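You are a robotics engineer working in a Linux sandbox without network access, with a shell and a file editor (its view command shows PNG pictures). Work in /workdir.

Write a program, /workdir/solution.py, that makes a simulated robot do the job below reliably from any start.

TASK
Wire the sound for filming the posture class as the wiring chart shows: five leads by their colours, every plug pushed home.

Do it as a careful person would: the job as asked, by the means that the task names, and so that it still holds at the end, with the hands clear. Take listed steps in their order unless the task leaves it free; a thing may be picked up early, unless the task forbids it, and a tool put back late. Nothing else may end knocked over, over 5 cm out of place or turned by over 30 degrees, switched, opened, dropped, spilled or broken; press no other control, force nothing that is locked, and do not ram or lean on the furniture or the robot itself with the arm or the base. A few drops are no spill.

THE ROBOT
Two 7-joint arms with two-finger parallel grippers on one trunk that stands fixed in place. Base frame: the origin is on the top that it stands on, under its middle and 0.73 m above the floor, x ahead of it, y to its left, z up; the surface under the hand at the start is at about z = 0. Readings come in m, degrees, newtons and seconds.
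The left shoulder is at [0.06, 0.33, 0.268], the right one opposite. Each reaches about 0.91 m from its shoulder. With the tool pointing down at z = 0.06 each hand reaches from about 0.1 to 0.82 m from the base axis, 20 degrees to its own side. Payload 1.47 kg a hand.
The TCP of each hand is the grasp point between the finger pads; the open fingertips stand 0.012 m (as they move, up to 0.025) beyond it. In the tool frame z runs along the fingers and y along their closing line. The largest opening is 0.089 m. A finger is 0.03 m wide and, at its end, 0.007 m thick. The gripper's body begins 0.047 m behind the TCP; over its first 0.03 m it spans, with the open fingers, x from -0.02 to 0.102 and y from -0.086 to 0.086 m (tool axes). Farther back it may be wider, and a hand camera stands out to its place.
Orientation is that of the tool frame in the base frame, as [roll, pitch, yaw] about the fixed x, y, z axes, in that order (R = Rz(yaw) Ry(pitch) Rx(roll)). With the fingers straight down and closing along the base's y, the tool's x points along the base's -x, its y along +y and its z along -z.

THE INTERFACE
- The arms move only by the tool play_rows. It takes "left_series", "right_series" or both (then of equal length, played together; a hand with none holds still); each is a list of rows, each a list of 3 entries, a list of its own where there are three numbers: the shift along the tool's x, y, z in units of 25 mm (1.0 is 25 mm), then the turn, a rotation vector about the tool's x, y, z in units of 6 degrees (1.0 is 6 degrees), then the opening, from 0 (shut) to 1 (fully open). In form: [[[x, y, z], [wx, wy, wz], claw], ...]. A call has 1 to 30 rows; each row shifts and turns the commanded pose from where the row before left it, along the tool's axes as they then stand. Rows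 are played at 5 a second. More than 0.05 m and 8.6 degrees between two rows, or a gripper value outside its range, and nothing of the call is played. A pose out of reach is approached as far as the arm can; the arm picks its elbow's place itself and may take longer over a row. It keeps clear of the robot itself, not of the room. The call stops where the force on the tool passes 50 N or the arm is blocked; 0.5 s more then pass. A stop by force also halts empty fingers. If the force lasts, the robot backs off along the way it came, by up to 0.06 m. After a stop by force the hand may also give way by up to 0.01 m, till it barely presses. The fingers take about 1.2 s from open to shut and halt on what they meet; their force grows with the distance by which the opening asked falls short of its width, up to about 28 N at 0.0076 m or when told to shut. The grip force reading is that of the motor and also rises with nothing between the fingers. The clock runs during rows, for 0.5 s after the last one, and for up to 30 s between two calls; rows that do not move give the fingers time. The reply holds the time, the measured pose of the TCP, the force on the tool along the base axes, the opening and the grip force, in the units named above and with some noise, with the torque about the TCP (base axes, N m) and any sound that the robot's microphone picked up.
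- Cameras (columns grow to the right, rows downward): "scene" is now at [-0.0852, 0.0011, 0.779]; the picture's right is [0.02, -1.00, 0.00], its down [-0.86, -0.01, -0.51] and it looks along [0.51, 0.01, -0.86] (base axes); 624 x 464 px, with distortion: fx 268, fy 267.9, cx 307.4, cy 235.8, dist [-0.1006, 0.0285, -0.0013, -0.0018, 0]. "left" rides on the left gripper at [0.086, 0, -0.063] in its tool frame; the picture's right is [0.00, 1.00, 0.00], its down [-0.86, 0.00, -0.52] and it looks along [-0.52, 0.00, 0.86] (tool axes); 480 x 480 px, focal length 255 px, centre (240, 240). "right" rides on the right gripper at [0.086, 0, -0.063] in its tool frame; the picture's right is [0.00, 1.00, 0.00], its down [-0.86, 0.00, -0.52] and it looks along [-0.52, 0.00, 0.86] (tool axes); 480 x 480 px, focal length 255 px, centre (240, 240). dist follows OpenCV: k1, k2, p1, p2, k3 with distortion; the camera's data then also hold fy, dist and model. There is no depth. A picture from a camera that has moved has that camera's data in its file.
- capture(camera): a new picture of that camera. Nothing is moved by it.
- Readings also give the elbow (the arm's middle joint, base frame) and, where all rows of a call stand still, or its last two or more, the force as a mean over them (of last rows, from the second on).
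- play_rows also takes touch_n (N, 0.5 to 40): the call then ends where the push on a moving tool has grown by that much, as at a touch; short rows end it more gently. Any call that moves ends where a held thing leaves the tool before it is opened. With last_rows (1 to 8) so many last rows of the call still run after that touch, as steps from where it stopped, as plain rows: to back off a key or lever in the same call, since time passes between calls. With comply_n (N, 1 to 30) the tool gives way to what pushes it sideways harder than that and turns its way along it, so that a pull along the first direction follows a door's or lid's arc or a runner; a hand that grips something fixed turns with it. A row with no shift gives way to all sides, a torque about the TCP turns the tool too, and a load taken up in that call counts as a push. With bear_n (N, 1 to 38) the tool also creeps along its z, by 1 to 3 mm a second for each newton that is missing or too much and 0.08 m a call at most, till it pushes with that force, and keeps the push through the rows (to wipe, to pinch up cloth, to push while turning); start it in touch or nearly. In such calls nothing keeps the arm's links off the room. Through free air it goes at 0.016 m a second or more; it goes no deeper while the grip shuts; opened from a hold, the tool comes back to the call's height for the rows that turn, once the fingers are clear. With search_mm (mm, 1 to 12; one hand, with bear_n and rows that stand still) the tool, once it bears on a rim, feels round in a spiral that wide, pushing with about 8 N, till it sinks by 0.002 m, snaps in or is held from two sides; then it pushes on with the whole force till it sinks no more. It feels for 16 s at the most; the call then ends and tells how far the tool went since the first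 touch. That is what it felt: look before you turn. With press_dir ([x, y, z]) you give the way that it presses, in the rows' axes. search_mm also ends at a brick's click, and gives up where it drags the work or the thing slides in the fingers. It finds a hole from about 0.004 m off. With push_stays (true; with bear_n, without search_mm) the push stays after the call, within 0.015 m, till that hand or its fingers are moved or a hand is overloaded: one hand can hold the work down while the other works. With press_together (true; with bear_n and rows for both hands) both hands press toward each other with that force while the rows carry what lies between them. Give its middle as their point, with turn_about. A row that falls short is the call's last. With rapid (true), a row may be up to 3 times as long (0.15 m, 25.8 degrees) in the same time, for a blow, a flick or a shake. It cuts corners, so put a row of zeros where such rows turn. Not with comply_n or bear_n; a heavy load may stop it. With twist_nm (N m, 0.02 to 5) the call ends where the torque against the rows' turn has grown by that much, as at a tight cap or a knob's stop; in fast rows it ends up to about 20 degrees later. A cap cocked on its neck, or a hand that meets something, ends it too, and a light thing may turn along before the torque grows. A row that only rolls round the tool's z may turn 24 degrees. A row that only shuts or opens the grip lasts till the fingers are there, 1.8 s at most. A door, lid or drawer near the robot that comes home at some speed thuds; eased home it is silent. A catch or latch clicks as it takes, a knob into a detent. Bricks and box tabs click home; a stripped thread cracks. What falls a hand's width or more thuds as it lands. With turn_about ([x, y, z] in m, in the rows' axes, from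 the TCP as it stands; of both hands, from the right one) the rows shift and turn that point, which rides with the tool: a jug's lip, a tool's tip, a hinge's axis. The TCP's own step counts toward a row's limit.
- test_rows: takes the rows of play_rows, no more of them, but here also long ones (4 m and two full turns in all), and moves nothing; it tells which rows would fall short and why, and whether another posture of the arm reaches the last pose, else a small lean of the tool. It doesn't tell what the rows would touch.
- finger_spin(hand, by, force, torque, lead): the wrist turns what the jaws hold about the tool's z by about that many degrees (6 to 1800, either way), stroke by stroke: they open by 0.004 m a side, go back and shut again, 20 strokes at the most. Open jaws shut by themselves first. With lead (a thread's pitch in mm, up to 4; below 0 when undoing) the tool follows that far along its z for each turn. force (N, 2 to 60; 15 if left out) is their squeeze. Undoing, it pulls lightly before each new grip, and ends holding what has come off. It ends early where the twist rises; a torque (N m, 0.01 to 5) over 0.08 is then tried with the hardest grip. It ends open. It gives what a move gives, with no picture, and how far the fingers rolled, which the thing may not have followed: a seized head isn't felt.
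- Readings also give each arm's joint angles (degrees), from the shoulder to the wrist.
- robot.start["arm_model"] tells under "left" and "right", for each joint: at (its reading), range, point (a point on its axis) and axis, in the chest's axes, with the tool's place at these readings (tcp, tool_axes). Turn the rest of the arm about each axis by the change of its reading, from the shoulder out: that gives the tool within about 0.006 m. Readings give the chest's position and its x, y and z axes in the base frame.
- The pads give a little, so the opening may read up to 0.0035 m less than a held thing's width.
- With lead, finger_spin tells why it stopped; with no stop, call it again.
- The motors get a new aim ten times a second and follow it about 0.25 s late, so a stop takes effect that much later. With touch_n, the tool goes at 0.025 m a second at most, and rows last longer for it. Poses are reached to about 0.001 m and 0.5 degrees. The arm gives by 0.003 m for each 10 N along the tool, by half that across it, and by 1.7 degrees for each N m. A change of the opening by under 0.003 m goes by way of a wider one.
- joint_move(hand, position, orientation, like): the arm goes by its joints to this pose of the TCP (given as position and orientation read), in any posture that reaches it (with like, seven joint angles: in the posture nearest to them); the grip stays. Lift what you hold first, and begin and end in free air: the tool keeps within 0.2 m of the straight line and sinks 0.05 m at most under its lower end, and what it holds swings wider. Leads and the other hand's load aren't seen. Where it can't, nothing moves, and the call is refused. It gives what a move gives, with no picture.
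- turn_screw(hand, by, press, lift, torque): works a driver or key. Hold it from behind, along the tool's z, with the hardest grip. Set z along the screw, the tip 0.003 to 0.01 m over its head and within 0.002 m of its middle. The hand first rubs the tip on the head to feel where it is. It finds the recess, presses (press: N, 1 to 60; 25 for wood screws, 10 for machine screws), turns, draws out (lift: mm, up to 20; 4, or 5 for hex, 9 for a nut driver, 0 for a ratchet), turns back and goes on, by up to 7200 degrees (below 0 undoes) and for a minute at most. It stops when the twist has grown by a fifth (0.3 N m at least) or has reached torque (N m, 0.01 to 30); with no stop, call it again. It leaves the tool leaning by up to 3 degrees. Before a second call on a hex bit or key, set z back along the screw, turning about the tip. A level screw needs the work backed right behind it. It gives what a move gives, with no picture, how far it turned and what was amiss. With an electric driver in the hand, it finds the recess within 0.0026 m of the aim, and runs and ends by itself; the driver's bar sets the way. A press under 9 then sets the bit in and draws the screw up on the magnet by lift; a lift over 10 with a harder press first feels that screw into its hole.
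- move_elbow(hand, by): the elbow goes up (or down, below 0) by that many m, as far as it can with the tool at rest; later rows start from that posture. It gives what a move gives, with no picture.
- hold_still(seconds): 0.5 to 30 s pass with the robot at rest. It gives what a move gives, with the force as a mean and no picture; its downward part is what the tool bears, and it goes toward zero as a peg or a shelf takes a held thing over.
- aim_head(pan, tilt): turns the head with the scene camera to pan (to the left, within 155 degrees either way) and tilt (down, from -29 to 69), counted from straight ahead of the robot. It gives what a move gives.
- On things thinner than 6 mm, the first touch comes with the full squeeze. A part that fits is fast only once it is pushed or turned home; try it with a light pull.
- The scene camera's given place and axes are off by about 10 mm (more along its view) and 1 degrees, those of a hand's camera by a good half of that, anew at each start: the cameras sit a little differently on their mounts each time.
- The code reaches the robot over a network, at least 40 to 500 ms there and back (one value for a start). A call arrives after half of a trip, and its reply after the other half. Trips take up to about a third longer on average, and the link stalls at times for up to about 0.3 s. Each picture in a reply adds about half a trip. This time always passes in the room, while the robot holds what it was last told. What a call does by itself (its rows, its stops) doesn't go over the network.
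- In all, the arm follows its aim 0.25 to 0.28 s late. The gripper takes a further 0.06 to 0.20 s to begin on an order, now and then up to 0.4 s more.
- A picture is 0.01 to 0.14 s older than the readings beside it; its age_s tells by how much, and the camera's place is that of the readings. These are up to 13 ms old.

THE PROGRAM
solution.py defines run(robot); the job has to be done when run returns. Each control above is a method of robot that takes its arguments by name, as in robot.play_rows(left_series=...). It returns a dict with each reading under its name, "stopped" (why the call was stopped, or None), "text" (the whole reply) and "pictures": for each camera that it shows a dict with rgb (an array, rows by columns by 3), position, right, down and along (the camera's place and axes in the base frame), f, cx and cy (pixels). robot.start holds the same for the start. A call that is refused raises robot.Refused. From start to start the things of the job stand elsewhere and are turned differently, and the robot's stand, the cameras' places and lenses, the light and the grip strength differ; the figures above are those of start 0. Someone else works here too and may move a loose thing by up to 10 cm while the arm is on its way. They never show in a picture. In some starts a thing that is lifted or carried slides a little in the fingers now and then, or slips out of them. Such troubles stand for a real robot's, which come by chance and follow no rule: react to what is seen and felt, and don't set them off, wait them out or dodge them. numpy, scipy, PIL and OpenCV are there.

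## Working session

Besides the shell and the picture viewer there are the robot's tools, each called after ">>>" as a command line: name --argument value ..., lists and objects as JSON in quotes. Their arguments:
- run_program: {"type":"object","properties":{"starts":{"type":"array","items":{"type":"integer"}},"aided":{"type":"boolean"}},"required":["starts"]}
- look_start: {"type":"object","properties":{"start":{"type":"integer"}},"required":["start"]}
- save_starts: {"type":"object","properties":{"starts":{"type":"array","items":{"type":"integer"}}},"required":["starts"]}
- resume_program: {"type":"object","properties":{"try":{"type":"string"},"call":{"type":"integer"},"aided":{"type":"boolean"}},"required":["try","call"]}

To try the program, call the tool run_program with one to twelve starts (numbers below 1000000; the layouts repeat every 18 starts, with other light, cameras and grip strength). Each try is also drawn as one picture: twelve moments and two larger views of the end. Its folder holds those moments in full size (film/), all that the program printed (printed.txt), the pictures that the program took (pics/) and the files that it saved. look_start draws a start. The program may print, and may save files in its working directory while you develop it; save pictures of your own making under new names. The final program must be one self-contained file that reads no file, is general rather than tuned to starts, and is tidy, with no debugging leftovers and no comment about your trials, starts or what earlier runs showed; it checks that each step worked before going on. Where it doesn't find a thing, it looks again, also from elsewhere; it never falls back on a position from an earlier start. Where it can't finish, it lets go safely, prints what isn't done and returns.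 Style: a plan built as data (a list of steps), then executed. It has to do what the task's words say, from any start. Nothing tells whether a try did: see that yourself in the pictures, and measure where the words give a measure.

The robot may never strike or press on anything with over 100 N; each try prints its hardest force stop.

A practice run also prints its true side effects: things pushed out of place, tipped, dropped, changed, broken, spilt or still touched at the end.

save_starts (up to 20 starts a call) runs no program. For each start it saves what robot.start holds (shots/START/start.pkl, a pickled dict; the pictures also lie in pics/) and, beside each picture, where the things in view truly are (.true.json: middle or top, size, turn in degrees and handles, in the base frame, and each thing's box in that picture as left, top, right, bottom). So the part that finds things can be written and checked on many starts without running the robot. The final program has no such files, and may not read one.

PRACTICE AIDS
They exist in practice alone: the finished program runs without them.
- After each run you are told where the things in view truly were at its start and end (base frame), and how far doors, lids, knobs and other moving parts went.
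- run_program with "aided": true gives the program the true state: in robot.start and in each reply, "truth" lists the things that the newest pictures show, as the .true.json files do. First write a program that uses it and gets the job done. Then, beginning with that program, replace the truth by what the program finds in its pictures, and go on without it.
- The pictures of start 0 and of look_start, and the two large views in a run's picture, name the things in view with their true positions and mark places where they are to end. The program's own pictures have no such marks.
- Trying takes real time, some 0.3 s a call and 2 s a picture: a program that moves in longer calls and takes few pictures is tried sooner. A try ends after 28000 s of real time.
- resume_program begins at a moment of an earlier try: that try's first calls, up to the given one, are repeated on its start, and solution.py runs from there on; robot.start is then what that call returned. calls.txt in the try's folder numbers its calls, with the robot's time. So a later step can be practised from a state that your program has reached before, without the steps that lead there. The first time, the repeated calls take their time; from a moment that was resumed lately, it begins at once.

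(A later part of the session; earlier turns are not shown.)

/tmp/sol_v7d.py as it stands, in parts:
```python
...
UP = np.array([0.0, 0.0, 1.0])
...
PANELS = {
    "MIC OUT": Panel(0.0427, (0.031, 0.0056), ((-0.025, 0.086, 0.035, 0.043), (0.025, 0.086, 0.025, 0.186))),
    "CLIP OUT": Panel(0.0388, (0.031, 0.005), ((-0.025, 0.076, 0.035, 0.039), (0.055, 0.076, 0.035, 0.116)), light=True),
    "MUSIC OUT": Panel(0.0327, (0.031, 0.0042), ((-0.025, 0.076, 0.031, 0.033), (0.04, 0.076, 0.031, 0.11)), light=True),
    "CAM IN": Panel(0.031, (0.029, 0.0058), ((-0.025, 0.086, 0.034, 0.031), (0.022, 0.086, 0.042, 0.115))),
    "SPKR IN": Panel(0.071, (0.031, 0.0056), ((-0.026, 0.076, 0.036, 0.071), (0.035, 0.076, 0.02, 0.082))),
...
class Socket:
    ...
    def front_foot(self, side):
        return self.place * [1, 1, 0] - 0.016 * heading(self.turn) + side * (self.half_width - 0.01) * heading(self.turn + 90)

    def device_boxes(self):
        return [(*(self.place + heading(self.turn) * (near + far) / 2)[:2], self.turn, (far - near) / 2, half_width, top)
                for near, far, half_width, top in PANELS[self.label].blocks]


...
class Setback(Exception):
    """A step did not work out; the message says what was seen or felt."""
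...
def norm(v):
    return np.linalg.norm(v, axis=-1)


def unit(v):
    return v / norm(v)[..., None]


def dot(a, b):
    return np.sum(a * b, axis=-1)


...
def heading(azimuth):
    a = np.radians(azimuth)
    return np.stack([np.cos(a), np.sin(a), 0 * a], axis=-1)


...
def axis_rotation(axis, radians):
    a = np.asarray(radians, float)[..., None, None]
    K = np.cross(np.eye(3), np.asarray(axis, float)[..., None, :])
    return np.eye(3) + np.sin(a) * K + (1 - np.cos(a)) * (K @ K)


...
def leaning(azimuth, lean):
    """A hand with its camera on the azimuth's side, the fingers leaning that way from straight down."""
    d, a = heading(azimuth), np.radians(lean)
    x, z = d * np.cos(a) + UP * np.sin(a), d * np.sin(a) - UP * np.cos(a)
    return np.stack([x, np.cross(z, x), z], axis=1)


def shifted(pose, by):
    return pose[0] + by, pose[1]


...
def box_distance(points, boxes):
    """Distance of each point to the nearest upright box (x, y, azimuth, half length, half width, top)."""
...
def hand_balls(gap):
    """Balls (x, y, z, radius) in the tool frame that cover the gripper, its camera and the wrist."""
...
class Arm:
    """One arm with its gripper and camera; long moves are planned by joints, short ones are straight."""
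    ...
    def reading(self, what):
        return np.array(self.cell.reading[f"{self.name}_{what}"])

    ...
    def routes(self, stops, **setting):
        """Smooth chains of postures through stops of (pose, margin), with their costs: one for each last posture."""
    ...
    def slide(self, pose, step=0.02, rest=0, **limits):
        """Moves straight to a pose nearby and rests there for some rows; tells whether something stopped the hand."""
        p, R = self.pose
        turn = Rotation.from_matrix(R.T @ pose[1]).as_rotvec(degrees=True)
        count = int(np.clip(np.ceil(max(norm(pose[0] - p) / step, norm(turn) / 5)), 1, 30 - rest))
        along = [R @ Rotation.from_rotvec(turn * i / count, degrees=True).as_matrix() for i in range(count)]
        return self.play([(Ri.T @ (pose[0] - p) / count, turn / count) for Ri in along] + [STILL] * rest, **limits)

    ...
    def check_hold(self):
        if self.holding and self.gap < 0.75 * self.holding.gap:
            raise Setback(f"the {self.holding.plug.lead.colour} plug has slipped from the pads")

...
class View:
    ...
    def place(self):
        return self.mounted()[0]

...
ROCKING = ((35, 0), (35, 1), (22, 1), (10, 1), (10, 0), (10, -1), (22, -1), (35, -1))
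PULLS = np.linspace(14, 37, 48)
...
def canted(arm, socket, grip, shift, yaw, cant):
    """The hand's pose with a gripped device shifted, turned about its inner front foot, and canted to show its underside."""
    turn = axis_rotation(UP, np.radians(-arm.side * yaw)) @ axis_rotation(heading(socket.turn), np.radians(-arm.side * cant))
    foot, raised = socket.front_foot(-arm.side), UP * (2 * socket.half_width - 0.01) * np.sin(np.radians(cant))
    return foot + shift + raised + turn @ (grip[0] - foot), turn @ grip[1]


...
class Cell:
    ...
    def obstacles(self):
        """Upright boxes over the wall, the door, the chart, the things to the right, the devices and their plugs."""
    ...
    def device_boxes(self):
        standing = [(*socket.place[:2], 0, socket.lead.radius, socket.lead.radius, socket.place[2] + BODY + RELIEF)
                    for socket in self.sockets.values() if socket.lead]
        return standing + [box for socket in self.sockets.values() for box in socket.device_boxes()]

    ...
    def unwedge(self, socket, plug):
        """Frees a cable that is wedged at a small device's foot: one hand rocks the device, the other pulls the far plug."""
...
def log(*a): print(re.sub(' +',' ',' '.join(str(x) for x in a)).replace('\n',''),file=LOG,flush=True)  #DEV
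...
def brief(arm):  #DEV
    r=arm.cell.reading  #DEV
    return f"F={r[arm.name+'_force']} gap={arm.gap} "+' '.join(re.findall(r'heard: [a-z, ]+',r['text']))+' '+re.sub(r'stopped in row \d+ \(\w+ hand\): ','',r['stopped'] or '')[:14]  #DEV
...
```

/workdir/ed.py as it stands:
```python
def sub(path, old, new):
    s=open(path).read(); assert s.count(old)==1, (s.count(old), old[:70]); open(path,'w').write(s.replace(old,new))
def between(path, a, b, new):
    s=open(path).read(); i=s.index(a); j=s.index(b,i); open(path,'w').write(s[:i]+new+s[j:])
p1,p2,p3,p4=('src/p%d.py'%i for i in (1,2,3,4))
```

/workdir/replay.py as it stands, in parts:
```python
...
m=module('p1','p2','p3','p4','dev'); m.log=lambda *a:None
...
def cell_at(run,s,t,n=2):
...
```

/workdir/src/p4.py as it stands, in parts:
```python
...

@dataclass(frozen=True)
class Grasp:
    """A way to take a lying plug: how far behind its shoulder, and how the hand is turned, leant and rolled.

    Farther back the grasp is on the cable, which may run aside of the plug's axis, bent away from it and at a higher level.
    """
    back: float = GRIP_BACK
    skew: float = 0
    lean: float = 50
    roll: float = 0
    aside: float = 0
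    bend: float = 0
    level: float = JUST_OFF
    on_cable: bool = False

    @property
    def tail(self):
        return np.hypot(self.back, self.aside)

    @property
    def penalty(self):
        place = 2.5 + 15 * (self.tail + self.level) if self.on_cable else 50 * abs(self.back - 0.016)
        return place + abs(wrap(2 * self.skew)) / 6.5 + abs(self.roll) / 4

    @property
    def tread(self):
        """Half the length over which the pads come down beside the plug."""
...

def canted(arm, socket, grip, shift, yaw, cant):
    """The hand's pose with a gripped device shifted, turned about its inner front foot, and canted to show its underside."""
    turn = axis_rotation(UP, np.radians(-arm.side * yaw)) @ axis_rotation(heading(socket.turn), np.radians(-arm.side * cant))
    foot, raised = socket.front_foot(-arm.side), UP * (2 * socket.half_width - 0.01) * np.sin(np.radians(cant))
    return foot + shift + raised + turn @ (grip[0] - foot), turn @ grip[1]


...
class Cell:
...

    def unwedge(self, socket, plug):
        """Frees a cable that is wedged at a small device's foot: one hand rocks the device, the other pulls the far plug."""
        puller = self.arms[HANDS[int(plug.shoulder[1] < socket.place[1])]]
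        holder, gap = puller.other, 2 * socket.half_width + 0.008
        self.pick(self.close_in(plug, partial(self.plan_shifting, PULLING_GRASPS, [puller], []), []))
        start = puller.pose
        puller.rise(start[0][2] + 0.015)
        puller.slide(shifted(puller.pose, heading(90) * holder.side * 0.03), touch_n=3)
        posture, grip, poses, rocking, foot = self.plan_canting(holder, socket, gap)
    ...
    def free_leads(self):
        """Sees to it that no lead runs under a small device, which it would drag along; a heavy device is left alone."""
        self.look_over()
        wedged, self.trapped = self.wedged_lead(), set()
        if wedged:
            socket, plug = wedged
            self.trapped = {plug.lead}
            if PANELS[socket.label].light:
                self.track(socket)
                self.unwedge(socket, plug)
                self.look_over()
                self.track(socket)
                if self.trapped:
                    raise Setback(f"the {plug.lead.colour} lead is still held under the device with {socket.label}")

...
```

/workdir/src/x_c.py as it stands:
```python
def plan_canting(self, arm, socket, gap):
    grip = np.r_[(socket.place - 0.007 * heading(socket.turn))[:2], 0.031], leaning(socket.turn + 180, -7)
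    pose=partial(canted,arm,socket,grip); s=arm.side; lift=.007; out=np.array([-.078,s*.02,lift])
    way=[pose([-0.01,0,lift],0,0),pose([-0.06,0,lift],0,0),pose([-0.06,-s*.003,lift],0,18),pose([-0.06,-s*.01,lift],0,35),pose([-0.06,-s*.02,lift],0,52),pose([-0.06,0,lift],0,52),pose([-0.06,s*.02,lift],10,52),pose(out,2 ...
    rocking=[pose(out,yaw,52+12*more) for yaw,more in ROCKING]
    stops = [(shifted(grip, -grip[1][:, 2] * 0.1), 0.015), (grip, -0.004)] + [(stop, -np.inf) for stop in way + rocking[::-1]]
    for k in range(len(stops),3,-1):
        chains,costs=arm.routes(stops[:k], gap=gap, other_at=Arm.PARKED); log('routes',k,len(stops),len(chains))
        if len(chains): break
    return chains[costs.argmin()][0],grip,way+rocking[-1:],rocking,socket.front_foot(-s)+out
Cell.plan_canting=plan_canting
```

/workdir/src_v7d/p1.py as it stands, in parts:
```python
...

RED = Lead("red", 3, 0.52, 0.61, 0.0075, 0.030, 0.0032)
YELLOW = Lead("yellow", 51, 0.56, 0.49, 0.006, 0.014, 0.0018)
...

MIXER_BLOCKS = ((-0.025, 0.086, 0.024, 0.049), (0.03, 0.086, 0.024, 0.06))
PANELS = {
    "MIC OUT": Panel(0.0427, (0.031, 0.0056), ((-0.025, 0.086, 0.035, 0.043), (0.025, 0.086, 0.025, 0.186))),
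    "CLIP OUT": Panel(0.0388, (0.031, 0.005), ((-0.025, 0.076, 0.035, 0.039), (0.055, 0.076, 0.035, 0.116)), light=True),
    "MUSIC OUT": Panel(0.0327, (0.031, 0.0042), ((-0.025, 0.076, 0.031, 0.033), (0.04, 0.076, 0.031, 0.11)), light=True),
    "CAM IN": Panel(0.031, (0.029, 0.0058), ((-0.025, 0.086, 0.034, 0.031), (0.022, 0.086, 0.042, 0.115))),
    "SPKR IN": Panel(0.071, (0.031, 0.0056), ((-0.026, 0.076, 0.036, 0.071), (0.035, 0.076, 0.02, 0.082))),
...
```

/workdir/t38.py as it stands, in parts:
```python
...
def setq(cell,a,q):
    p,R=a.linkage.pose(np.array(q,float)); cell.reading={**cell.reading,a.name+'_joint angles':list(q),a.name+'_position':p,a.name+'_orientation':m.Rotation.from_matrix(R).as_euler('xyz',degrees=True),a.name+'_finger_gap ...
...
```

```bash
cd /workdir; cut -c1-210 runs/052_start52/log.txt | head -150; tail -5 runs/052_start52/printed.txt
```

```text
routes 18 18 60
at device [ 1.1 -0.3 0.1] F=[-0.9, 1.9, 0.0] gap=0.0712 
MOVED video camera t 147.7 total [-10. 1. 2.] 0.0
canted [-1. -0. -3.] 0.0 [-63. -42. 92. 154. 72. 41. 144.] F=[1.7, -1.0, -5.7] gap=0.0704 
MOVED video camera t 152.7 total [-59. 0. 6.] 1.0
canted [-0. -1. 3.] 0.0 [-34. -22. 68. 167. 49. 23. 163.] F=[-0.2, 0.1, -7.9] gap=0.0704 
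MOVED video camera t 154.6 total [-57. -11. 11.] 1.0
canted [ 1. 1. -0.] 0.0 [-26. -17. 45. 166. 66. 30. 136.] F=[-0.2, 0.2, -9.2] gap=0.0704 
canted [ 0. 0. -0.] 0.0 [-30. -10. 33. 164. 71. 44. 118.] F=[-0.1, -0.2, -8.3] gap=0.0704 
canted [0. 0. 0.] 0.0 [-36. 2. 26. 160. 70. 56. 108.] F=[-0.3, -0.5, -7.9] gap=0.0704 
MOVED video camera t 161.3 total [-57. -34. 9.] 0.0
canted [-1. -0. -0.] 0.0 [-38. 2. 23. 159. 66. 57. 107.] F=[-0.2, -0.1, -7.9] gap=0.0704 
MOVED video camera t 163.2 total [-46. -44. 9.] 11.0
canted [ 1. -1. -0.] 0.0 [-38. 8. 21. 152. 53. 60. 108.] F=[0.0, 0.1, -8.3] gap=0.0704 
MOVED video camera t 165.1 total [-58. -29. 10.] 23.0
canted [-1. 1. 1.] 0.0 [-36. 11. 22. 148. 43. 64. 108.] F=[1.6, 2.9, -8.7] gap=0.0704 
MOVED video camera t 166.9 total [-55. -9. 12.] 35.0
canted [ 0. 1. -1.] 0.0 [-31. 6. 26. 148. 36. 57. 110.] F=[-0.1, 1.2, -8.6] gap=0.0704 
pulled True [0.361 0.078 0.042] F=[-1.6, -9.2, 1.7] gap=0.0069 
pulled False [0.362 0.081 0.042] F=[-3.0, -13.5, 1.2] gap=0.0069 
rocked 14 F=[-3.8, -16.2, 1.5] gap=0.0069 F=[3.8, 15.2, -9.7] gap=0.0704 [([0.382, -0.232, 0.066], 51, -51.0)]
MOVED video camera t 178.6 total [-50. -8. 3.] 36.0
rocked 14 F=[0.3, -18.1, 1.9] gap=0.0069 F=[3.5, 15.3, -4.3] gap=0.0704 [([0.384, -0.233, 0.062], 62, -50.0)]
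pulled False [0.362 0.077 0.043] F=[-1.5, -12.7, 1.2] gap=0.0069 
MOVED video camera t 182.6 total [-55. -27. 3.] 23.0
rocked 15 F=[-2.4, -11.7, 1.4] gap=0.0069 F=[2.9, 11.2, -8.8] gap=0.0704 [([0.379, -0.252, 0.062], 63, -63.0)]
pulled False [0.362 0.08 0.044] F=[-2.9, -15.2, 2.9] gap=0.0069 
MOVED video camera t 186.7 total [-64. -38. 2.] 10.0
rocked 15 F=[-2.3, -14.6, 1.2] gap=0.0069 F=[2.2, 14.4, -7.5] gap=0.0704 [([0.37, -0.263, 0.061], 63, -76.0)]
rocked 16 F=[-2.3, -13.8, 1.6] gap=0.0069 F=[1.9, 13.3, -10.8] gap=0.0704 [([0.368, -0.263, 0.067], 51, -75.0)]
MOVED video camera t 190.8 total [-66. -34. 11.] 11.0
rocked 16 F=[-1.9, -10.7, 0.8] gap=0.0069 F=[1.8, 11.4, -10.2] gap=0.0704 [([0.368, -0.259, 0.07], 39, -75.0)]
pulled False [0.363 0.086 0.044] F=[-3.2, -19.4, 1.3] gap=0.0069 
pulled False [0.362 0.085 0.043] F=[-2.1, -16.4, 1.0] gap=0.0069 
MOVED video camera t 197.0 total [-60. -19. 11.] 23.0
rocked 17 F=[-3.2, -16.1, 0.9] gap=0.0069 F=[3.5, 17.0, -9.9] gap=0.0704 [([0.374, -0.244, 0.07], 39, -63.0)]
MOVED video camera t 199.0 total [-56. -3. 11.] 35.0
rocked 17 F=[-2.7, -17.5, 1.4] gap=0.0069 F=[3.3, 18.2, -8.0] gap=0.0704 [([0.378, -0.228, 0.07], 39, -51.0)]
MOVED video camera t 201.5 total [-51. -10. 7.] 34.0
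rocked 18 F=[-1.6, -10.6, 0.7] gap=0.0069 F=[2.2, 10.7, -9.0] gap=0.0707 [([0.383, -0.235, 0.066], 52, -52.0)]
pulled False [0.365 0.092 0.044] F=[-3.7, -17.7, 1.1] gap=0.0069 
rocked 18 F=[-0.2, 0.5, -0.2] gap=0.0069 F=[-0.5, 0.5, -7.4] gap=0.0707 [([0.384, -0.24, 0.061], 64, -53.0)]
pulled True [0.37 0.121 0.042] F=[0.0, -7.0, -0.2] gap=0.0069 
pulled False [0.371 0.127 0.042] F=[-2.2, -14.5, -0.1] gap=0.0069 
pulled False [0.373 0.132 0.042] F=[-1.7, -14.7, -0.6] gap=0.0069 
pulled False [0.373 0.135 0.042] F=[-2.7, -19.6, -0.9] gap=0.0069 
MOVED video camera t 218.9 total [-59. -23. 3.] 24.0
rocked 19 F=[-2.1, -21.5, 0.2] gap=0.0069 F=[3.5, 22.5, -6.9] gap=0.0702 [([0.375, -0.248, 0.062], 67, -62.0)]
MOVED video camera t 220.9 total [-69. -35. 3.] 13.0
rocked 19 F=[-3.4, -25.2, -1.1] gap=0.0069 F=[3.8, 23.6, -3.5] gap=0.0702 [([0.365, -0.26, 0.062], 67, -73.0)]
pulled False [0.372 0.129 0.042] F=[-1.8, -16.5, -1.0] gap=0.0069 
pulled False [0.373 0.131 0.042] F=[-2.9, -21.0, -0.3] gap=0.0069 
rocked 20 F=[-3.7, -27.3, -0.2] gap=0.0069 F=[4.6, 25.7, -6.9] gap=0.0702 [([0.364, -0.258, 0.067], 55, -75.0)]
pulled False [0.371 0.123 0.043] F=[-2.0, -19.1, -0.6] gap=0.0069 
MOVED video camera t 231.5 total [-71. -31. 13.] 11.0
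rocked 20 F=[-2.4, -25.3, 0.2] gap=0.0069 F=[3.5, 25.5, -6.5] gap=0.0702 [([0.363, -0.256, 0.072], 43, -75.0)]
pulled False [0.37 0.116 0.042] F=[-2.8, -19.3, -0.1] gap=0.0069 
MOVED video camera t 235.5 total [-63. -22. 13.] 23.0
rocked 21 F=[-1.8, -16.8, -0.3] gap=0.0069 F=[0.9, 17.2, -6.6] gap=0.0702 [([0.371, -0.247, 0.072], 42, -63.0)]
pulled False [0.37 0.121 0.043] F=[-2.3, -23.0, -0.3] gap=0.0069 
MOVED video camera t 239.5 total [-57. -10. 14.] 36.0
rocked 21 F=[-1.6, -18.2, -1.5] gap=0.0069 F=[2.1, 13.2, -4.6] gap=0.0702 [([0.377, -0.235, 0.073], 42, -50.0)]
pulled False [0.372 0.125 0.043] F=[-2.1, -22.1, -0.5] gap=0.0069 
rocked 22 F=[-1.3, -15.5, 0.3] gap=0.0069 F=[1.7, 15.2, -8.3] gap=0.0702 [([0.38, -0.235, 0.069], 54, -50.0)]
pulled False [0.373 0.133 0.042] F=[-2.5, -25.4, -0.6] gap=0.0069 
pulled False [0.373 0.131 0.042] F=[-2.4, -19.9, -0.5] gap=0.0069 
MOVED video camera t 249.9 total [-52. -12. 3.] 35.0
rocked 22 F=[-1.8, -14.5, 0.1] gap=0.0069 F=[2.1, 14.5, -8.4] gap=0.0702 [([0.382, -0.237, 0.062], 66, -51.0)]
pulled False [0.375 0.139 0.042] F=[-2.6, -22.1, -0.4] gap=0.0069 
MOVED video camera t 254.4 total [-61. -23. 3.] 25.0
rocked 23 F=[-2.5, -24.8, -0.1] gap=0.0069 F=[4.2, 25.5, -7.3] gap=0.0702 [([0.373, -0.248, 0.062], 67, -61.0)]
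MOVED video camera t 256.4 total [-71. -36. 3.] 12.0
rocked 23 F=[-3.3, -26.4, -0.2] gap=0.0069 F=[4.2, 27.5, -7.1] gap=0.0702 [([0.363, -0.261, 0.062], 67, -74.0)]
pulled False [0.374 0.135 0.042] F=[-3.4, -23.7, -0.3] gap=0.0069 
rocked 24 F=[-4.3, -29.8, -0.6] gap=0.0069 F=[3.7, 30.1, -7.1] gap=0.0708 [([0.362, -0.258, 0.068], 56, -74.0)]
pulled False [0.372 0.128 0.042] F=[-2.5, -22.9, -1.8] gap=0.0069 
MOVED video camera t 264.3 total [-71. -29. 11.] 13.0
rocked 24 F=[-4.2, -28.6, -1.5] gap=0.0069 F=[3.9, 29.0, -6.7] gap=0.0711 [([0.363, -0.254, 0.07], 46, -73.0)]
pulled False [0.371 0.123 0.043] F=[-3.3, -24.0, -0.8] gap=0.0069 
MOVED video camera t 268.4 total [-60. -29. 11.] 22.0
rocked 25 F=[0.1, 0.7, -0.5] gap=0.0069 F=[-1.1, 0.2, -7.3] gap=0.0707 [([0.374, -0.254, 0.07], 43, -64.0)]
pulled True [0.378 0.164 0.042] F=[-2.8, -8.2, 3.6] gap=0.0069 
pulled False [0.38 0.17 0.043] F=[-5.0, -10.9, 6.8] gap=0.0069 
pulled False [0.382 0.178 0.042] F=[-2.0, -13.7, 4.3] gap=0.0069 
pulled False [0.384 0.19 0.043] F=[-1.8, -8.4, 5.1] gap=0.0069 
pulled False [0.386 0.2 0.042] F=[-1.3, -7.9, 3.2] gap=0.0069 
MOVED video camera t 285.0 total [-55. -14. 14.] 37.0
rocked 25 F=[-1.5, -2.5, 2.9] gap=0.0069 F=[-0.6, -1.5, -3.2] gap=0.0706 [([0.379, -0.239, 0.073], 44, -49.0)]
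pulled False [0.387 0.211 0.042] F=[-3.7, -3.1, 3.1] gap=0.0069 
pulled False [0.389 0.218 0.042] F=[-2.7, -5.8, 3.8] gap=0.0069 
pulled False [0.391 0.228 0.042] F=[-2.5, -3.8, 5.3] gap=0.0069 
pulled False [0.392 0.235 0.042] F=[-3.6, -7.9, 2.5] gap=0.0069 
pulled False [0.392 0.244 0.041] F=[-5.0, -5.9, 0.5] gap=0.0069 
rocked 26 F=[-5.6, -5.1, -0.1] gap=0.0069 F=[0.3, -0.4, -8.8] gap=0.0706 [([0.382, -0.241, 0.067], 56, -49.0)]
pulled False [0.393 0.252 0.041] F=[-6.5, -6.2, 2.3] gap=0.0069 
pulled False [0.396 0.262 0.041] F=[-3.7, -4.9, 1.7] gap=0.0069 
pulled False [0.397 0.272 0.041] F=[-4.7, -4.9, 2.6] gap=0.0069 
pulled False [0.399 0.279 0.04 ] F=[-4.6, -4.4, 1.1] gap=0.0067 
pulled False [0.401 0.288 0.04 ] F=[-3.9, -4.8, 0.6] gap=0.0067 
MOVED video camera t 313.2 total [-51. -17. 1.] 36.0
rocked 26 F=[-3.8, -4.1, -0.1] gap=0.0067 F=[-0.1, -0.1, -8.4] gap=0.0706 [([0.383, -0.242, 0.06], 68, -50.0)]
pulled False [0.403 0.298 0.041] F=[-3.0, -4.2, 1.2] gap=0.0067 
pulled False [0.404 0.305 0.041] F=[-4.2, -5.1, 0.2] gap=0.0067 
pulled False [0.405 0.314 0.041] F=[-3.2, -4.8, 1.6] gap=0.0067 
pulled False [0.408 0.322 0.04 ] F=[-6.2, -6.4, 4.4] gap=0.0067 
pulled False [0.41 0.331 0.041] F=[-4.7, -4.8, 2.2] gap=0.0067 
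MOVED video camera t 327.4 total [-57. -33. 0.] 23.0
rocked 27 F=[-3.4, -4.3, 2.5] gap=0.0067 F=[1.1, 0.7, -7.5] gap=0.0706 [([0.377, -0.258, 0.059], 68, -63.0)]
pulled False [0.412 0.342 0.041] F=[-2.9, -1.3, -0.9] gap=0.0067 
pulled True [0.414 0.349 0.042] F=[-3.3, -1.4, -0.8] gap=0.0067 
pulled False [0.416 0.357 0.043] F=[-6.8, -2.7, 2.5] gap=0.0067 
pulled False [0.418 0.366 0.043] F=[-4.7, -2.6, 2.2] gap=0.0067 
pulled False [0.42 0.376 0.043] F=[-4.0, -1.4, 0.5] gap=0.0067 
MOVED video camera t 342.7 total [-66. -46. 0.] 11.0
rocked 27 F=[-4.9, 0.1, 1.9] gap=0.0067 F=[0.9, 0.0, -8.5] gap=0.0706 [([0.368, -0.271, 0.059], 68, -75.0)]
pulled False [0.423 0.384 0.043] F=[-4.6, -2.5, 3.0] gap=0.0067 
pulled False [0.424 0.392 0.044] F=[-4.7, -3.0, 5.3] gap=0.0067 
pulled False [0.426 0.399 0.044] F=[-4.6, -4.8, 4.3] gap=0.0067 
pulled False [0.428 0.41 0.044] F=[-3.9, -1.8, 1.6] gap=0.0067 
pulled False [0.43 0.42 0.043] F=[-4.2, -2.4, 2.4] gap=0.0067 
MOVED video camera t 356.7 total [-66. -43. 8.] 12.0
rocked 28 F=[-3.4, -1.7, 2.8] gap=0.0067 F=[0.7, 0.5, -8.7] gap=0.0706 [([0.368, -0.268, 0.067], 56, -74.0)]
pulled False [0.43 0.429 0.042] F=[-2.7, 0.5, 0.4] gap=0.0067 
pulled True [0.434 0.442 0.043] F=[-1.9, -2.2, 1.0] gap=0.0067 
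pulled True [0.436 0.448 0.043] F=[-3.7, -4.8, 5.6] gap=0.0067 
pulled False [0.438 0.459 0.043] F=[-3.8, -2.8, 3.4] gap=0.0067 
MOVED video camera t 371.8 total [-61. -36. 7.] 10.0
pulled False [0.439 0.47 0.043] F=[-1.7, -0.8, 1.2] gap=0.0067 
rocked 28 F=[-2.7, -0.4, 0.8] gap=0.0067 F=[0.9, -0.9, -4.0] gap=0.0703 [([0.371, -0.259, 0.069], 41, -76.0)]
pulled True [0.441 0.478 0.044] F=[-2.6, -1.9, 2.4] gap=0.0067 
pulled False [0.443 0.487 0.044] F=[-3.2, -3.0, 2.0] gap=0.0067 
pulled False [0.445 0.496 0.042] F=[-0.2, 0.3, 0.1] gap=0.0067 
MOVED video camera t 392.6 total [-53. -7. 10.] 36.0
MOVED video camera t 394.3 total [-56. -22. 6.] 23.0
MOVED video camera t 396.1 total [-45. -41. 6.] 12.0
MOVED video camera t 398.2 total [-51. -32. 6.] 1.0
MOVED video camera t 400.4 total [-54. -9. 6.] 0.0
MOVED video camera t 406.1 total [-58. 4. 1.] 2.0
MOVED video camera t 410.6 total [-8. -1. 0.] 1.0
MOVED video camera t 412.2 total [ 0. -1. 3.] 0.0
put back [-1. -0. 3.] F=[0.6, -0.6, -8.9] gap=0.07 the force on t
trapped set()
```

View /workdir/runs/052_start52/film.png

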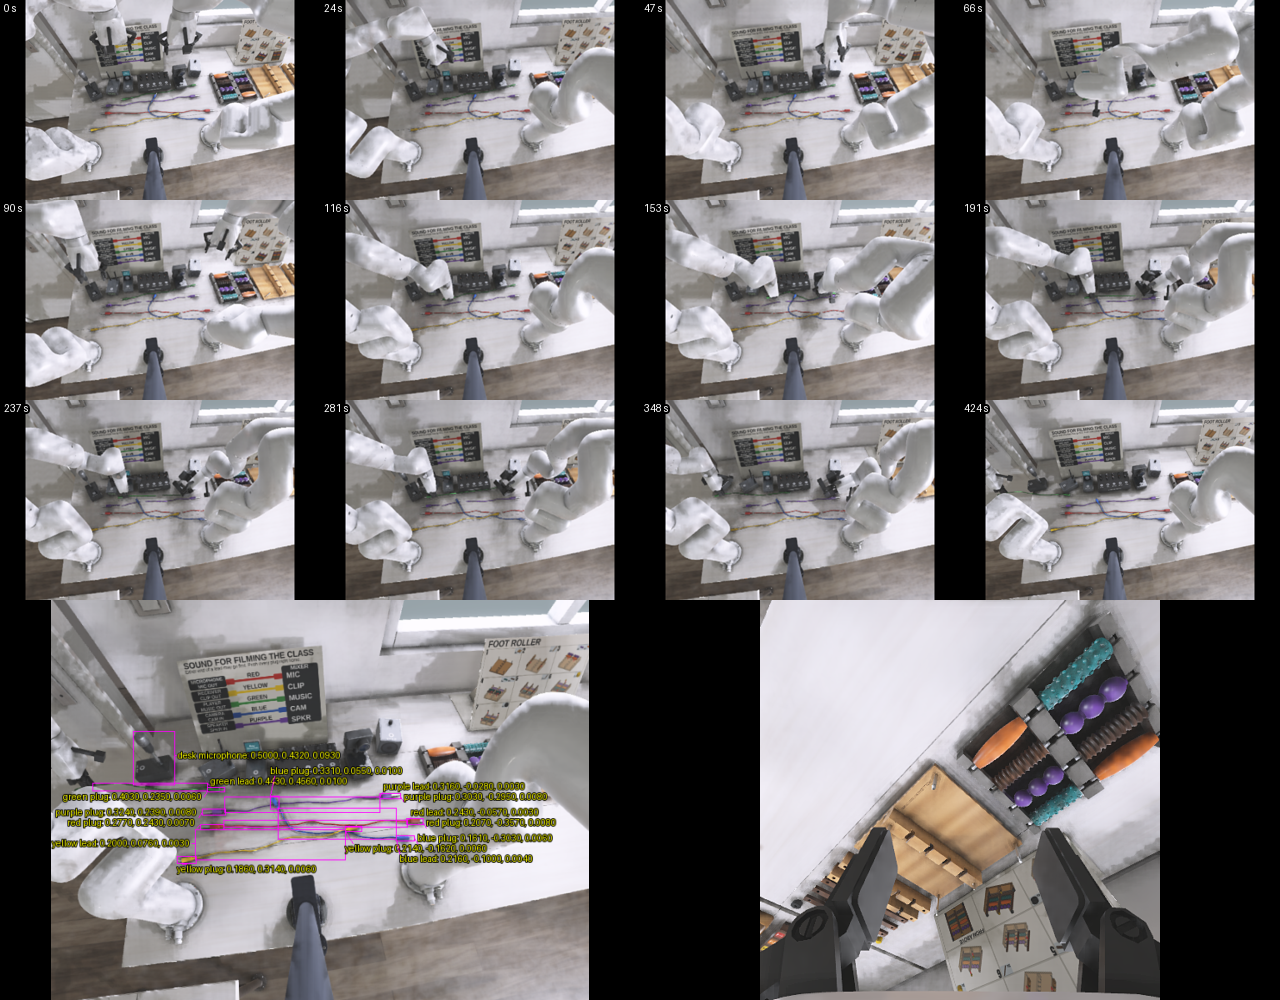

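```bash
cd /workdir
grep -nE "^(canting|at device|canted|pulled|rocked|put back|lay|move|shut)" runs/051_start78/log.txt | head -75 | cut -c1-150
```

```text
4:move [ 0.275 -0.217 0.008] -90 right G(46,180,0,0) None 5.2 [ 34. -32. 3. 166. 2. 46. -55.]
8:shut 0.0072 [-0.4 -0.4 -0.6] None
9:canting -3 0.06 0.02 8.7
10:canting -3 0.06 0.03 7.1
11:canting -3 0.06 0.04 7.0
12:canting -3 0.075 0.02 8.1
13:canting -3 0.075 0.03 0
14:canting -3 0.075 0.04 0
15:canting -3 0.09 0.02 8.6
16:canting -3 0.09 0.03 0
17:canting -3 0.09 0.04 7.4
18:canting -10 0.06 0.02 0
19:canting -10 0.06 0.03 0
20:canting -10 0.06 0.04 0
21:canting -10 0.075 0.02 0
22:canting -10 0.075 0.03 0
23:canting -10 0.075 0.04 0
24:canting -10 0.09 0.02 0
25:canting -10 0.09 0.03 0
26:canting -10 0.09 0.04 0
27:canting -16 0.06 0.02 0
28:canting -16 0.06 0.03 0
29:canting -16 0.06 0.04 0
30:canting -16 0.075 0.02 0
31:canting -16 0.075 0.03 0
32:canting -16 0.075 0.04 0
33:canting -16 0.09 0.02 0
34:canting -16 0.09 0.03 0
35:canting -16 0.09 0.04 0
36:at device [-1.1 0.8 0.7] F=[0.5, -0.6, -0.5] gap=0.0728 
37:canted [-1. 0. 1.] 0.0 [-47. -38. 81. 158. 59. 43. 163.] F=[0.5, -1.0, -4.0] gap=0.0702 
38:canted [ 1. -0. -1.] 0.0 [-28. -32. 68. 166. 52. 36. 167.] F=[-0.3, -3.0, -4.8] gap=0.0702 
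39:canted [-1. 0. -0.] 0.0 [-32. -22. 37. 164. 50. 52. 124.] F=[-0.4, -0.2, -3.6] gap=0.0702 
40:canted [ 0. 0. -1.] 0.0 [-38. 2. 31. 149. 36. 65. 113.] F=[0.6, -2.3, -4.5] gap=0.0702 
41:pulled True [ 0.279 -0.15 0.043] F=[0.6, 9.3, 1.1] gap=0.0072 
42:pulled False [ 0.279 -0.154 0.043] F=[0.2, 14.0, 1.3] gap=0.0072 
43:rocked 14 F=[0.8, 14.2, 1.8] gap=0.0072 F=[-0.6, -14.1, -5.8] gap=0.0702 []
44:rocked 14 F=[1.4, 14.0, 2.5] gap=0.0072 F=[0.2, -15.5, -6.6] gap=0.0702 []
45:rocked 15 F=[1.3, 15.4, 2.1] gap=0.0072 F=[0.0, -16.2, -7.4] gap=0.0702 []
46:rocked 15 F=[2.6, 17.1, 3.3] gap=0.0072 F=[-0.4, -16.9, -7.0] gap=0.0702 []
47:rocked 16 F=[1.2, 14.8, 2.0] gap=0.0072 F=[-0.8, -15.4, -5.6] gap=0.0702 []
48:rocked 16 F=[1.0, 15.0, 0.9] gap=0.0072 F=[-1.3, -15.9, -6.6] gap=0.0702 []
49:rocked 17 F=[0.8, 14.1, 0.8] gap=0.0072 F=[-1.0, -14.7, -6.8] gap=0.0702 []
50:pulled False [ 0.28 -0.157 0.044] F=[0.5, 16.4, 1.3] gap=0.0072 
51:rocked 17 F=[1.2, 16.0, 1.7] gap=0.0072 F=[0.5, -15.6, -6.3] gap=0.0702 []
52:rocked 18 F=[2.5, 17.3, 1.8] gap=0.0072 F=[-1.0, -16.5, -6.9] gap=0.0702 []
53:rocked 18 F=[0.9, 17.8, 1.4] gap=0.0072 F=[-0.4, -17.2, -8.2] gap=0.0702 []
54:rocked 19 F=[1.0, 18.4, 2.3] gap=0.0072 F=[-2.0, -19.8, -6.9] gap=0.0702 []
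55:rocked 19 F=[1.4, 20.1, 2.2] gap=0.0072 F=[-0.7, -19.1, -8.0] gap=0.0702 []
56:rocked 20 F=[1.9, 19.2, 1.8] gap=0.0072 F=[-1.4, -19.8, -7.5] gap=0.0702 []
57:rocked 20 F=[1.6, 17.8, 2.7] gap=0.0072 F=[-0.7, -18.4, -6.8] gap=0.0702 []
58:pulled False [ 0.281 -0.16 0.044] F=[1.7, 21.8, 2.4] gap=0.0072 
59:rocked 21 F=[1.2, 19.2, 2.5] gap=0.0072 F=[-0.9, -20.0, -6.5] gap=0.0702 []
60:rocked 21 F=[1.0, 19.5, 2.0] gap=0.0072 F=[-0.3, -18.5, -6.4] gap=0.0702 []
61:rocked 22 F=[1.7, 19.3, 2.0] gap=0.0072 F=[-0.7, -19.4, -7.0] gap=0.0702 []
62:pulled False [ 0.281 -0.163 0.045] F=[0.2, 22.5, 2.8] gap=0.0072 
63:rocked 22 F=[0.7, -0.4, -0.4] gap=0.0072 F=[0.0, 0.3, -3.8] gap=0.0702 []
64:put back [ 0. 1. -1.] F=[-4.7, 0.0, 2.1] gap=0.0702 
65:lay [ 0.259 -0.139 0.008] -94
68:move [0.252 0.189 0.006] 110 left G(22,-6,50,0) 45 15.0 [ -20. 66. 89. 124. -48. 121. -151.]
72:shut 0.0119 [-0.4 -0.2 0.5] None
73:lay [0.191 0.249 0.006] 136
75:move [0.201 0.26 0.006] 120 left G(22,6,50,0) 30 12.7 [ 135. -62. -87. 139. -39. 111. -142.]
79:shut 0.0118 [-1. 0.1 0.7] None
96:move [ 0.305 -0.169 0.006] -80 right G(33,0,25,0) None 3.0 [ 86. -11. -34. 145. -27. 64. 149.]
100:shut 0.0115 [0.4 0.2 0.9] None
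101:lay [ 0.165 -0.084 0.006] -105
103:move [ 0.16 -0.084 0.006] -120 right G(22,0,50,0) -15 9.6 [ 3. 43. 70. 116. -21. 99. -148.]
107:shut 0.0117 [ 1.3 0.6 -0.6] None
121:move [ 0.204 -0.307 0.006] -90 right G(22,0,50,0) None 6.1 [ -5. -41. 70. 162. 5. 76. 131.]
125:shut 0.0118 [ 0.4 1.5 -0.7] None
126:lay [ 0.19 -0.374 0.006] -140
128:move [ 0.203 -0.39 0.006] -120 right G(22,0,50,0) -30 15.9 [ 106. -68. -78. 154. -51. 123. -157.]
132:shut 0.0116 [ 0.6 -0.9 -0.3] None
148:move [0.214 0.016 0.006] 140 left G(14,180,0,0) None 1.8 [ 63. -10. -0. 148. -0. 42. 23.]
```

```bash
cd /workdir && cat > /tmp/e.py <<'E'
from ed import *
between(p4,'    def plan_canting(self','    def unwedge(self','''    def plan_canting(self, arm, socket, gap):
        """How to take a small device by its sides and rock it clear of the rest.

        Gives the posture over it, the grip, the poses on the way out, the poses to rock through, and the place of its foot.
        """
        handling, blocks = PANELS[socket.label].handling, PANELS[socket.label].blocks
        others, choices = [box for box in self.obstacles() if box not in socket.device_boxes()], []
        outline = np.array([socket.place * [1, 1, 0] + along * heading(socket.turn) + across * heading(socket.turn + 90) + UP * z
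                            for near, far, half, top in blocks
                            for along, across, z in product(np.linspace(near, far, 4), (-half, 0, half), np.linspace(0, top, 4))])
        for lean, drawn_out, aside in product((-3, -7, -10, -16), (0.06, 0.075, 0.09), (0.02, 0.03, 0.04)):
            grip = np.r_[(socket.place - 0.008 * heading(socket.turn))[:2], handling.height], leaning(socket.turn + 180, lean)
            pose, balls, out = partial(canted, arm, socket, grip), hand_balls(gap), (drawn_out, aside, handling.lift)
            way = [pose(*station) for station in handling.way] + [pose(*out, *handling.arrival)]
            rocking = [pose(*out, yaw, handling.cant + 12 * more) for yaw, more in ROCKING]
            points, radii = np.r_[(outline - grip[0]) @ grip[1], balls[:, :3]], np.r_[np.zeros(len(outline)), balls[:, 3]]
            if min((box_distance(p + points @ R.T, others) - radii).min() for p, R in way[1:] + rocking) > 0.006:
                stops = [(shifted(grip, -grip[1][:, 2] * 0.1), 0.015), (grip, -0.004)] + [(stop, -np.inf) for stop in way + rocking[::-2]]
                foot = socket.front_foot(-arm.side) + [-drawn_out, arm.side * aside, 0]
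                choices += [(cost + 100 * drawn_out, chain[0], grip, way + rocking[-1:], rocking, foot)
                            for chain, cost in zip(*arm.routes(stops, gap=gap, other_at=Arm.PARKED))]
                log("canting", lean, drawn_out, aside, np.round(min([c[0] for c in choices if c[4] is rocking], default=0), 1))  #DEV
        if not choices:
            raise Setback(f"no hand can get at the device with {socket.label}")
        return min(choices, key=lambda choice: choice[0])[1:]

    def pull_free(self, puller, foot, rocking):
        """Has the device rocked under a growing pull on the lead; tells whether that came free and was drawn clear.

        Slack is taken up towards a line in front of the devices. A pull that the holding hand does not feel is a collision.
        """
        holder, last = puller.other, rocking[-1]
        puller.slide((puller.pose[0], axis_rotation(heading(90), np.radians(15)) @ puller.pose[1]), touch_n=4)
        for wanted, pose in zip(PULLS, cycle(rocking)):
            for _ in range(5):
                ((x, y, z), R), away = puller.pose, unit((puller.pose[0] - foot) * [1, 1, 0])
                clear = np.array([min(x, foot[0]), y + 0.16 * puller.side, z]), R
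                if norm(puller.reading("force")) < 3.5 and not puller.slide(clear, step=0.005, touch_n=4):
                    puller.check_hold()
                    return True
                pull = norm(puller.reading("force"))
                astray = dot(holder.reading("force"), away) < 0.7 * pull - 5
                if astray or abs(wanted - pull) < 2.5:
                    break
                puller.slide(shifted(puller.pose, away * np.clip(0.0013 * (wanted - pull), -0.012, 0.009)), step=0.002, rest=2)
                puller.check_hold()
                log("pulled", puller.pose[0].round(3), brief(puller), brief(holder))  #DEV
            if astray or holder.slide(shifted(pose, holder.pose[0] - last[0]), step=0.003, rest=2):
                break
            log("rocked", round(wanted), brief(puller), brief(holder))  #DEV
            last = pose
        puller.slide(shifted(puller.pose, -away * 0.09), step=0.005)
        return False

''')
between(p4,'def canted(','@dataclass\nclass Move','''def canted(arm, socket, grip, drawn_out, aside, lift, yaw, cant):
    """The hand's pose with a gripped device shifted, turned about its inner front foot, and canted to show its underside."""
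    turn = axis_rotation(UP, np.radians(-arm.side * yaw)) @ axis_rotation(heading(socket.turn), np.radians(-arm.side * cant))
    foot, raised = socket.front_foot(-arm.side), lift + (2 * socket.half_width - 0.01) * np.sin(np.radians(cant))
    return foot + [-drawn_out, arm.side * aside, raised] + turn @ (grip[0] - foot), turn @ grip[1]


''')
between(p1,'@dataclass(frozen=True)\nclass Panel:','RED = Lead','''@dataclass(frozen=True)
class Handling:
    """How a small device is gripped, taken out of the row and canted, to rock a cable from under it.

    Its way is made of stations (drawn out, aside, lift, yaw, cant); it arrives with a yaw and a cant.
    """
    height: float
    lift: float
    cant: float
    way: tuple
    arrival: tuple


@dataclass(frozen=True)
class Panel:
    """What surrounds a socket: its height, its lettering's size, and blocks (from, to, half width, top) behind it.

    A device without a handling cannot be held safely in one hand.
    """
    top: float
    lettering: tuple
    blocks: tuple
    handling: Handling = None


''')
sub(p1,'MIXER_BLOCKS = ((','''CARRIED = Handling(0.033, 0.025, 56, ((0.01, 0, 0.018, 0, 0), (0.05, 0, 0.018, 5, 0)), (20, 25))
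DRAGGED = Handling(0.031, 0.007, 52, ((0.01, 0, 0.007, 0, 0), (0.06, 0, 0.007, 0, 0), (0.06, 0, 0.007, 0, 18), (0.06, 0, 0.007, 0, 35),
                                      (0.06, 0, 0.007, 0, 52), (0.06, 0.02, 0.007, 10, 52)), (22, 52))

MIXER_BLOCKS = ((''')
s=open(p1).read().replace(', light=True)',', CARRIED)').replace('(0.022, 0.086, 0.042, 0.115))),','(0.022, 0.086, 0.042, 0.115)), DRAGGED),'); open(p1,'w').write(s)
sub(p4,'if PANELS[socket.label].light:','if PANELS[socket.label].handling:')
sub(p4,'which it would drag along; a heavy device is left alone.','which it would drag along; one that cannot be held is left alone.')
E
cp -r src src_v8a; PYTHONPATH=. python3 /tmp/e.py && cat > t59.py <<'E'
from t38 import *
import sys
run,s=map(int,sys.argv[1:3])
L=[float(l.split()[-1]) for l in open(f'runs/{run:03d}_start{s}/log.txt') if l.startswith('==')]
cell=cell_at(run,s,L[0] if L else 100)
for a in cell.arms.values(): setq(cell,a,m.Arm.PARKED)
out=[]; m.log=lambda *a: out.append(' '.join(map(str,a[1:]))) if a[-1] else None
arm,socket=(cell.arms['right'],cell.sockets['CAM IN']) if s%18==16 else (cell.arms['left'],cell.sockets['CLIP OUT'])
try: r=cell.plan_canting(arm,socket,2*socket.half_width+.008); print(run,s,socket.place.round(3),round(socket.turn),out,r[0].round(),r[-1].round(3))
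except m.Setback as e: print(run,s,socket.place.round(3),round(socket.turn),e)
E
ls v/cell*; for a in "23 16" "40 52" "32 34" "51 78" "40 60" "23 6"; do (timeout 500 python3 t59.py $a 2>&1 | tail -1) & done; wait
```

```text
v/cell17_0.pkl
v/cell18_1.pkl
v/cell18_10.pkl
v/cell18_11.pkl
v/cell18_12.pkl
v/cell18_13.pkl
v/cell18_16.pkl
v/cell18_2.pkl
v/cell18_3.pkl
v/cell18_4.pkl
v/cell18_5.pkl
v/cell18_6.pkl
v/cell18_7.pkl
v/cell23_1.pkl
v/cell23_10.pkl
v/cell23_11.pkl
v/cell23_12.pkl
v/cell23_14.pkl
v/cell23_16.pkl
v/cell23_4.pkl
v/cell23_5.pkl
v/cell23_6.pkl
v/cell23_7.pkl
v/cell23_8.pkl
v/cell23_9.pkl
v/cell27_6.pkl
v/cell32_24.pkl
v/cell32_34.pkl
v/cell35_34.pkl
v/cell39_25.pkl
v/cell39_27.pkl
v/cell39_28.pkl
v/cell39_29.pkl
v/cell39_33.pkl
v/cell39_35.pkl
v/cell40_52.pkl
v/cell40_60.pkl
v/cell51_85.pkl
40 52 [ 0.404 -0.227  0.031] 5 no hand can get at the device with CAM IN
32 34 [ 0.403 -0.228  0.033] 5 no hand can get at the device with CAM IN
40 60 [0.366 0.202 0.039] 0 ['-3 0.06 0.02 14.8', '-3 0.06 0.03 13.1', '-3 0.06 0.04 13.0', '-3 0.075 0.02 15.5', '-3 0.09 0.02 17.6', '-3 0.09 0.04 16.4'] [-38. -48.  62. 154.  48.  60. 167.] [0.29  0.217 0.   ]
23 16 [ 0.404 -0.227  0.031] 5 no hand can get at the device with CAM IN
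23 6 [0.366 0.202 0.039] 0 ['-3 0.06 0.02 14.8', '-3 0.06 0.03 13.1', '-3 0.06 0.04 13.0', '-3 0.075 0.02 15.5', '-3 0.09 0.02 17.6', '-3 0.09 0.04 16.4'] [-38. -48.  62. 154.  48.  60. 167.] [0.29  0.217 0.   ]
51 78 [0.366 0.203 0.04 ] 0 ['-3 0.06 0.02 14.7', '-3 0.06 0.03 13.1', '-3 0.06 0.04 13.0', '-3 0.075 0.02 15.6', '-3 0.09 0.02 17.6', '-3 0.09 0.04 16.4'] [-38. -48.  62. 154.  48.  60. 167.] [0.29  0.218 0.   ]
```

```bash
cd /workdir && cat > t60.py <<'E'
from t38 import *
from functools import partial
from itertools import product
import sys
cell=cell_at(40,52,100)
for a in cell.arms.values(): setq(cell,a,m.Arm.PARKED)
socket=cell.sockets['CAM IN']; arm=cell.arms['right']; gap=.076; heading=m.heading; UP=m.UP
others=[b for b in cell.obstacles() if b not in socket.device_boxes()]
outline = np.array([socket.place * [1, 1, 0] + along * heading(socket.turn) + across * heading(socket.turn + 90) + UP * z for near, far, half, top in m.PANELS[socket.label].blocks for along, across, z in product(np.linspace(near, far, 4), (-half, 0, half), np.linspace(0, top, 4))])
H=m.DRAGGED; lean=int(sys.argv[1])
for do,aside in product((.06,.075,.08,.09),(.02,.03)):
    grip = np.r_[(socket.place - 0.008 * heading(socket.turn))[:2], H.height], m.leaning(socket.turn + 180, lean)
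    pose=partial(m.canted,arm,socket,grip); out=(do,aside,H.lift); balls=m.hand_balls(gap)
    way=[pose(*s) for s in H.way]+[pose(*out,*H.arrival)]
    rocking=[pose(*out,yaw,H.cant+12*more) for yaw,more in m.ROCKING]
    points, radii = np.r_[(outline - grip[0]) @ grip[1], balls[:, :3]], np.r_[np.zeros(len(outline)), balls[:, 3]]
    room=[int(1000*(m.box_distance(p + points @ R.T, others) - radii).min()) for p,R in way+rocking]
    stops = [(m.shifted(grip, -grip[1][:, 2] * 0.1), 0.015), (grip, -0.004)] + [(stop, -np.inf) for stop in way + rocking[::-2]]
    n=[len(arm.routes(stops[:k], gap=gap, other_at=m.Arm.PARKED)[0]) for k in range(1,len(stops)+1)] if aside==.02 else ''
    print(lean,do,aside,room,n)
E
for l in -3 -7 -10; do (timeout 500 python3 t60.py $l > /tmp/o$l 2>&1) & done; wait; cat /tmp/o-3 /tmp/o-7 /tmp/o-10
```

```text
-3 0.06 0.02 [13, 19, 20, 22, 22, 4, 2, 11, -7, 1, 3, 4, 18, 10, 1] [44, 0, 0, 0, 0, 0, 0, 0, 0, 0, 0, 0, 0]
-3 0.06 0.03 [13, 19, 20, 22, 22, 4, 0, 9, -15, 0, 1, 1, 16, 18, 5] 
-3 0.075 0.02 [13, 19, 20, 22, 22, 4, 7, 11, -1, 6, 18, 18, 27, 10, 4] [44, 0, 0, 0, 0, 0, 0, 0, 0, 0, 0, 0, 0]
-3 0.075 0.03 [13, 19, 20, 22, 22, 4, 5, 13, -9, 4, 16, 16, 27, 18, 6] 
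-3 0.08 0.02 [13, 19, 20, 22, 22, 4, 12, 11, 1, 11, 23, 23, 27, 10, 9] [44, 0, 0, 0, 0, 0, 0, 0, 0, 0, 0, 0, 0]
-3 0.08 0.03 [13, 19, 20, 22, 22, 4, 10, 15, -7, 9, 18, 21, 31, 18, 10] 
-3 0.09 0.02 [13, 19, 20, 22, 22, 4, 18, 12, 6, 21, 27, 33, 27, 12, 14] [44, 0, 0, 0, 0, 0, 0, 0, 0, 0, 0, 0, 0]
-3 0.09 0.03 [13, 19, 20, 22, 22, 4, 20, 22, 0, 19, 18, 31, 37, 20, 19] 
-7 0.06 0.02 [13, 19, 20, 22, 22, 4, 2, 11, -10, 1, 3, 4, 18, 10, 1] [40, 28, 49, 32, 20, 18, 9, 28, 46, 58, 49, 54, 57]
-7 0.06 0.03 [13, 19, 20, 22, 22, 4, 0, 7, -18, 0, 1, 1, 16, 18, 5] 
-7 0.075 0.02 [13, 19, 20, 22, 22, 4, 7, 11, -1, 6, 18, 18, 27, 10, 4] [40, 28, 49, 32, 20, 18, 9, 28, 47, 59, 26, 50, 59]
-7 0.075 0.03 [13, 19, 20, 22, 22, 4, 5, 13, -8, 4, 16, 16, 27, 18, 6] 
-7 0.08 0.02 [13, 19, 20, 22, 22, 4, 12, 11, 2, 11, 23, 23, 27, 10, 9] [40, 28, 49, 32, 20, 18, 9, 28, 48, 59, 46, 54, 31]
-7 0.08 0.03 [13, 19, 20, 22, 22, 4, 10, 15, -4, 9, 17, 21, 31, 18, 10] 
-7 0.09 0.02 [13, 19, 20, 22, 22, 4, 18, 12, 9, 21, 26, 33, 27, 12, 14] [40, 28, 49, 32, 20, 18, 9, 28, 50, 31, 36, 37, 26]
-7 0.09 0.03 [13, 19, 20, 22, 22, 4, 20, 22, 3, 19, 17, 31, 37, 20, 19] 
-10 0.06 0.02 [13, 19, 20, 22, 22, 4, 2, 11, -9, 1, 3, 4, 18, 10, 1] [37, 47, 44, 18, 15, 5, 2, 4, 6, 9, 13, 22, 36]
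-10 0.06 0.03 [13, 19, 20, 22, 22, 4, 0, 9, -15, 0, 1, 1, 16, 18, 5] 
-10 0.075 0.02 [13, 19, 20, 22, 22, 4, 7, 11, 2, 6, 18, 18, 27, 10, 4] [37, 47, 44, 18, 15, 5, 2, 4, 7, 10, 8, 17, 34]
-10 0.075 0.03 [13, 19, 20, 22, 22, 4, 5, 13, -2, 4, 16, 16, 27, 18, 6] 
-10 0.08 0.02 [13, 19, 20, 22, 22, 4, 12, 11, 6, 11, 23, 23, 27, 10, 9] [37, 47, 44, 18, 15, 5, 2, 4, 7, 10, 16, 27, 34]
-10 0.08 0.03 [13, 19, 20, 22, 22, 4, 10, 15, 1, 9, 16, 21, 31, 18, 10] 
-10 0.09 0.02 [13, 19, 20, 22, 22, 4, 18, 12, 11, 21, 25, 33, 27, 12, 14] [37, 47, 44, 18, 15, 5, 2, 4, 7, 8, 22, 30, 23]
-10 0.09 0.03 [13, 19, 20, 22, 22, 4, 20, 22, 10, 19, 16, 31, 37, 20, 19] 
```

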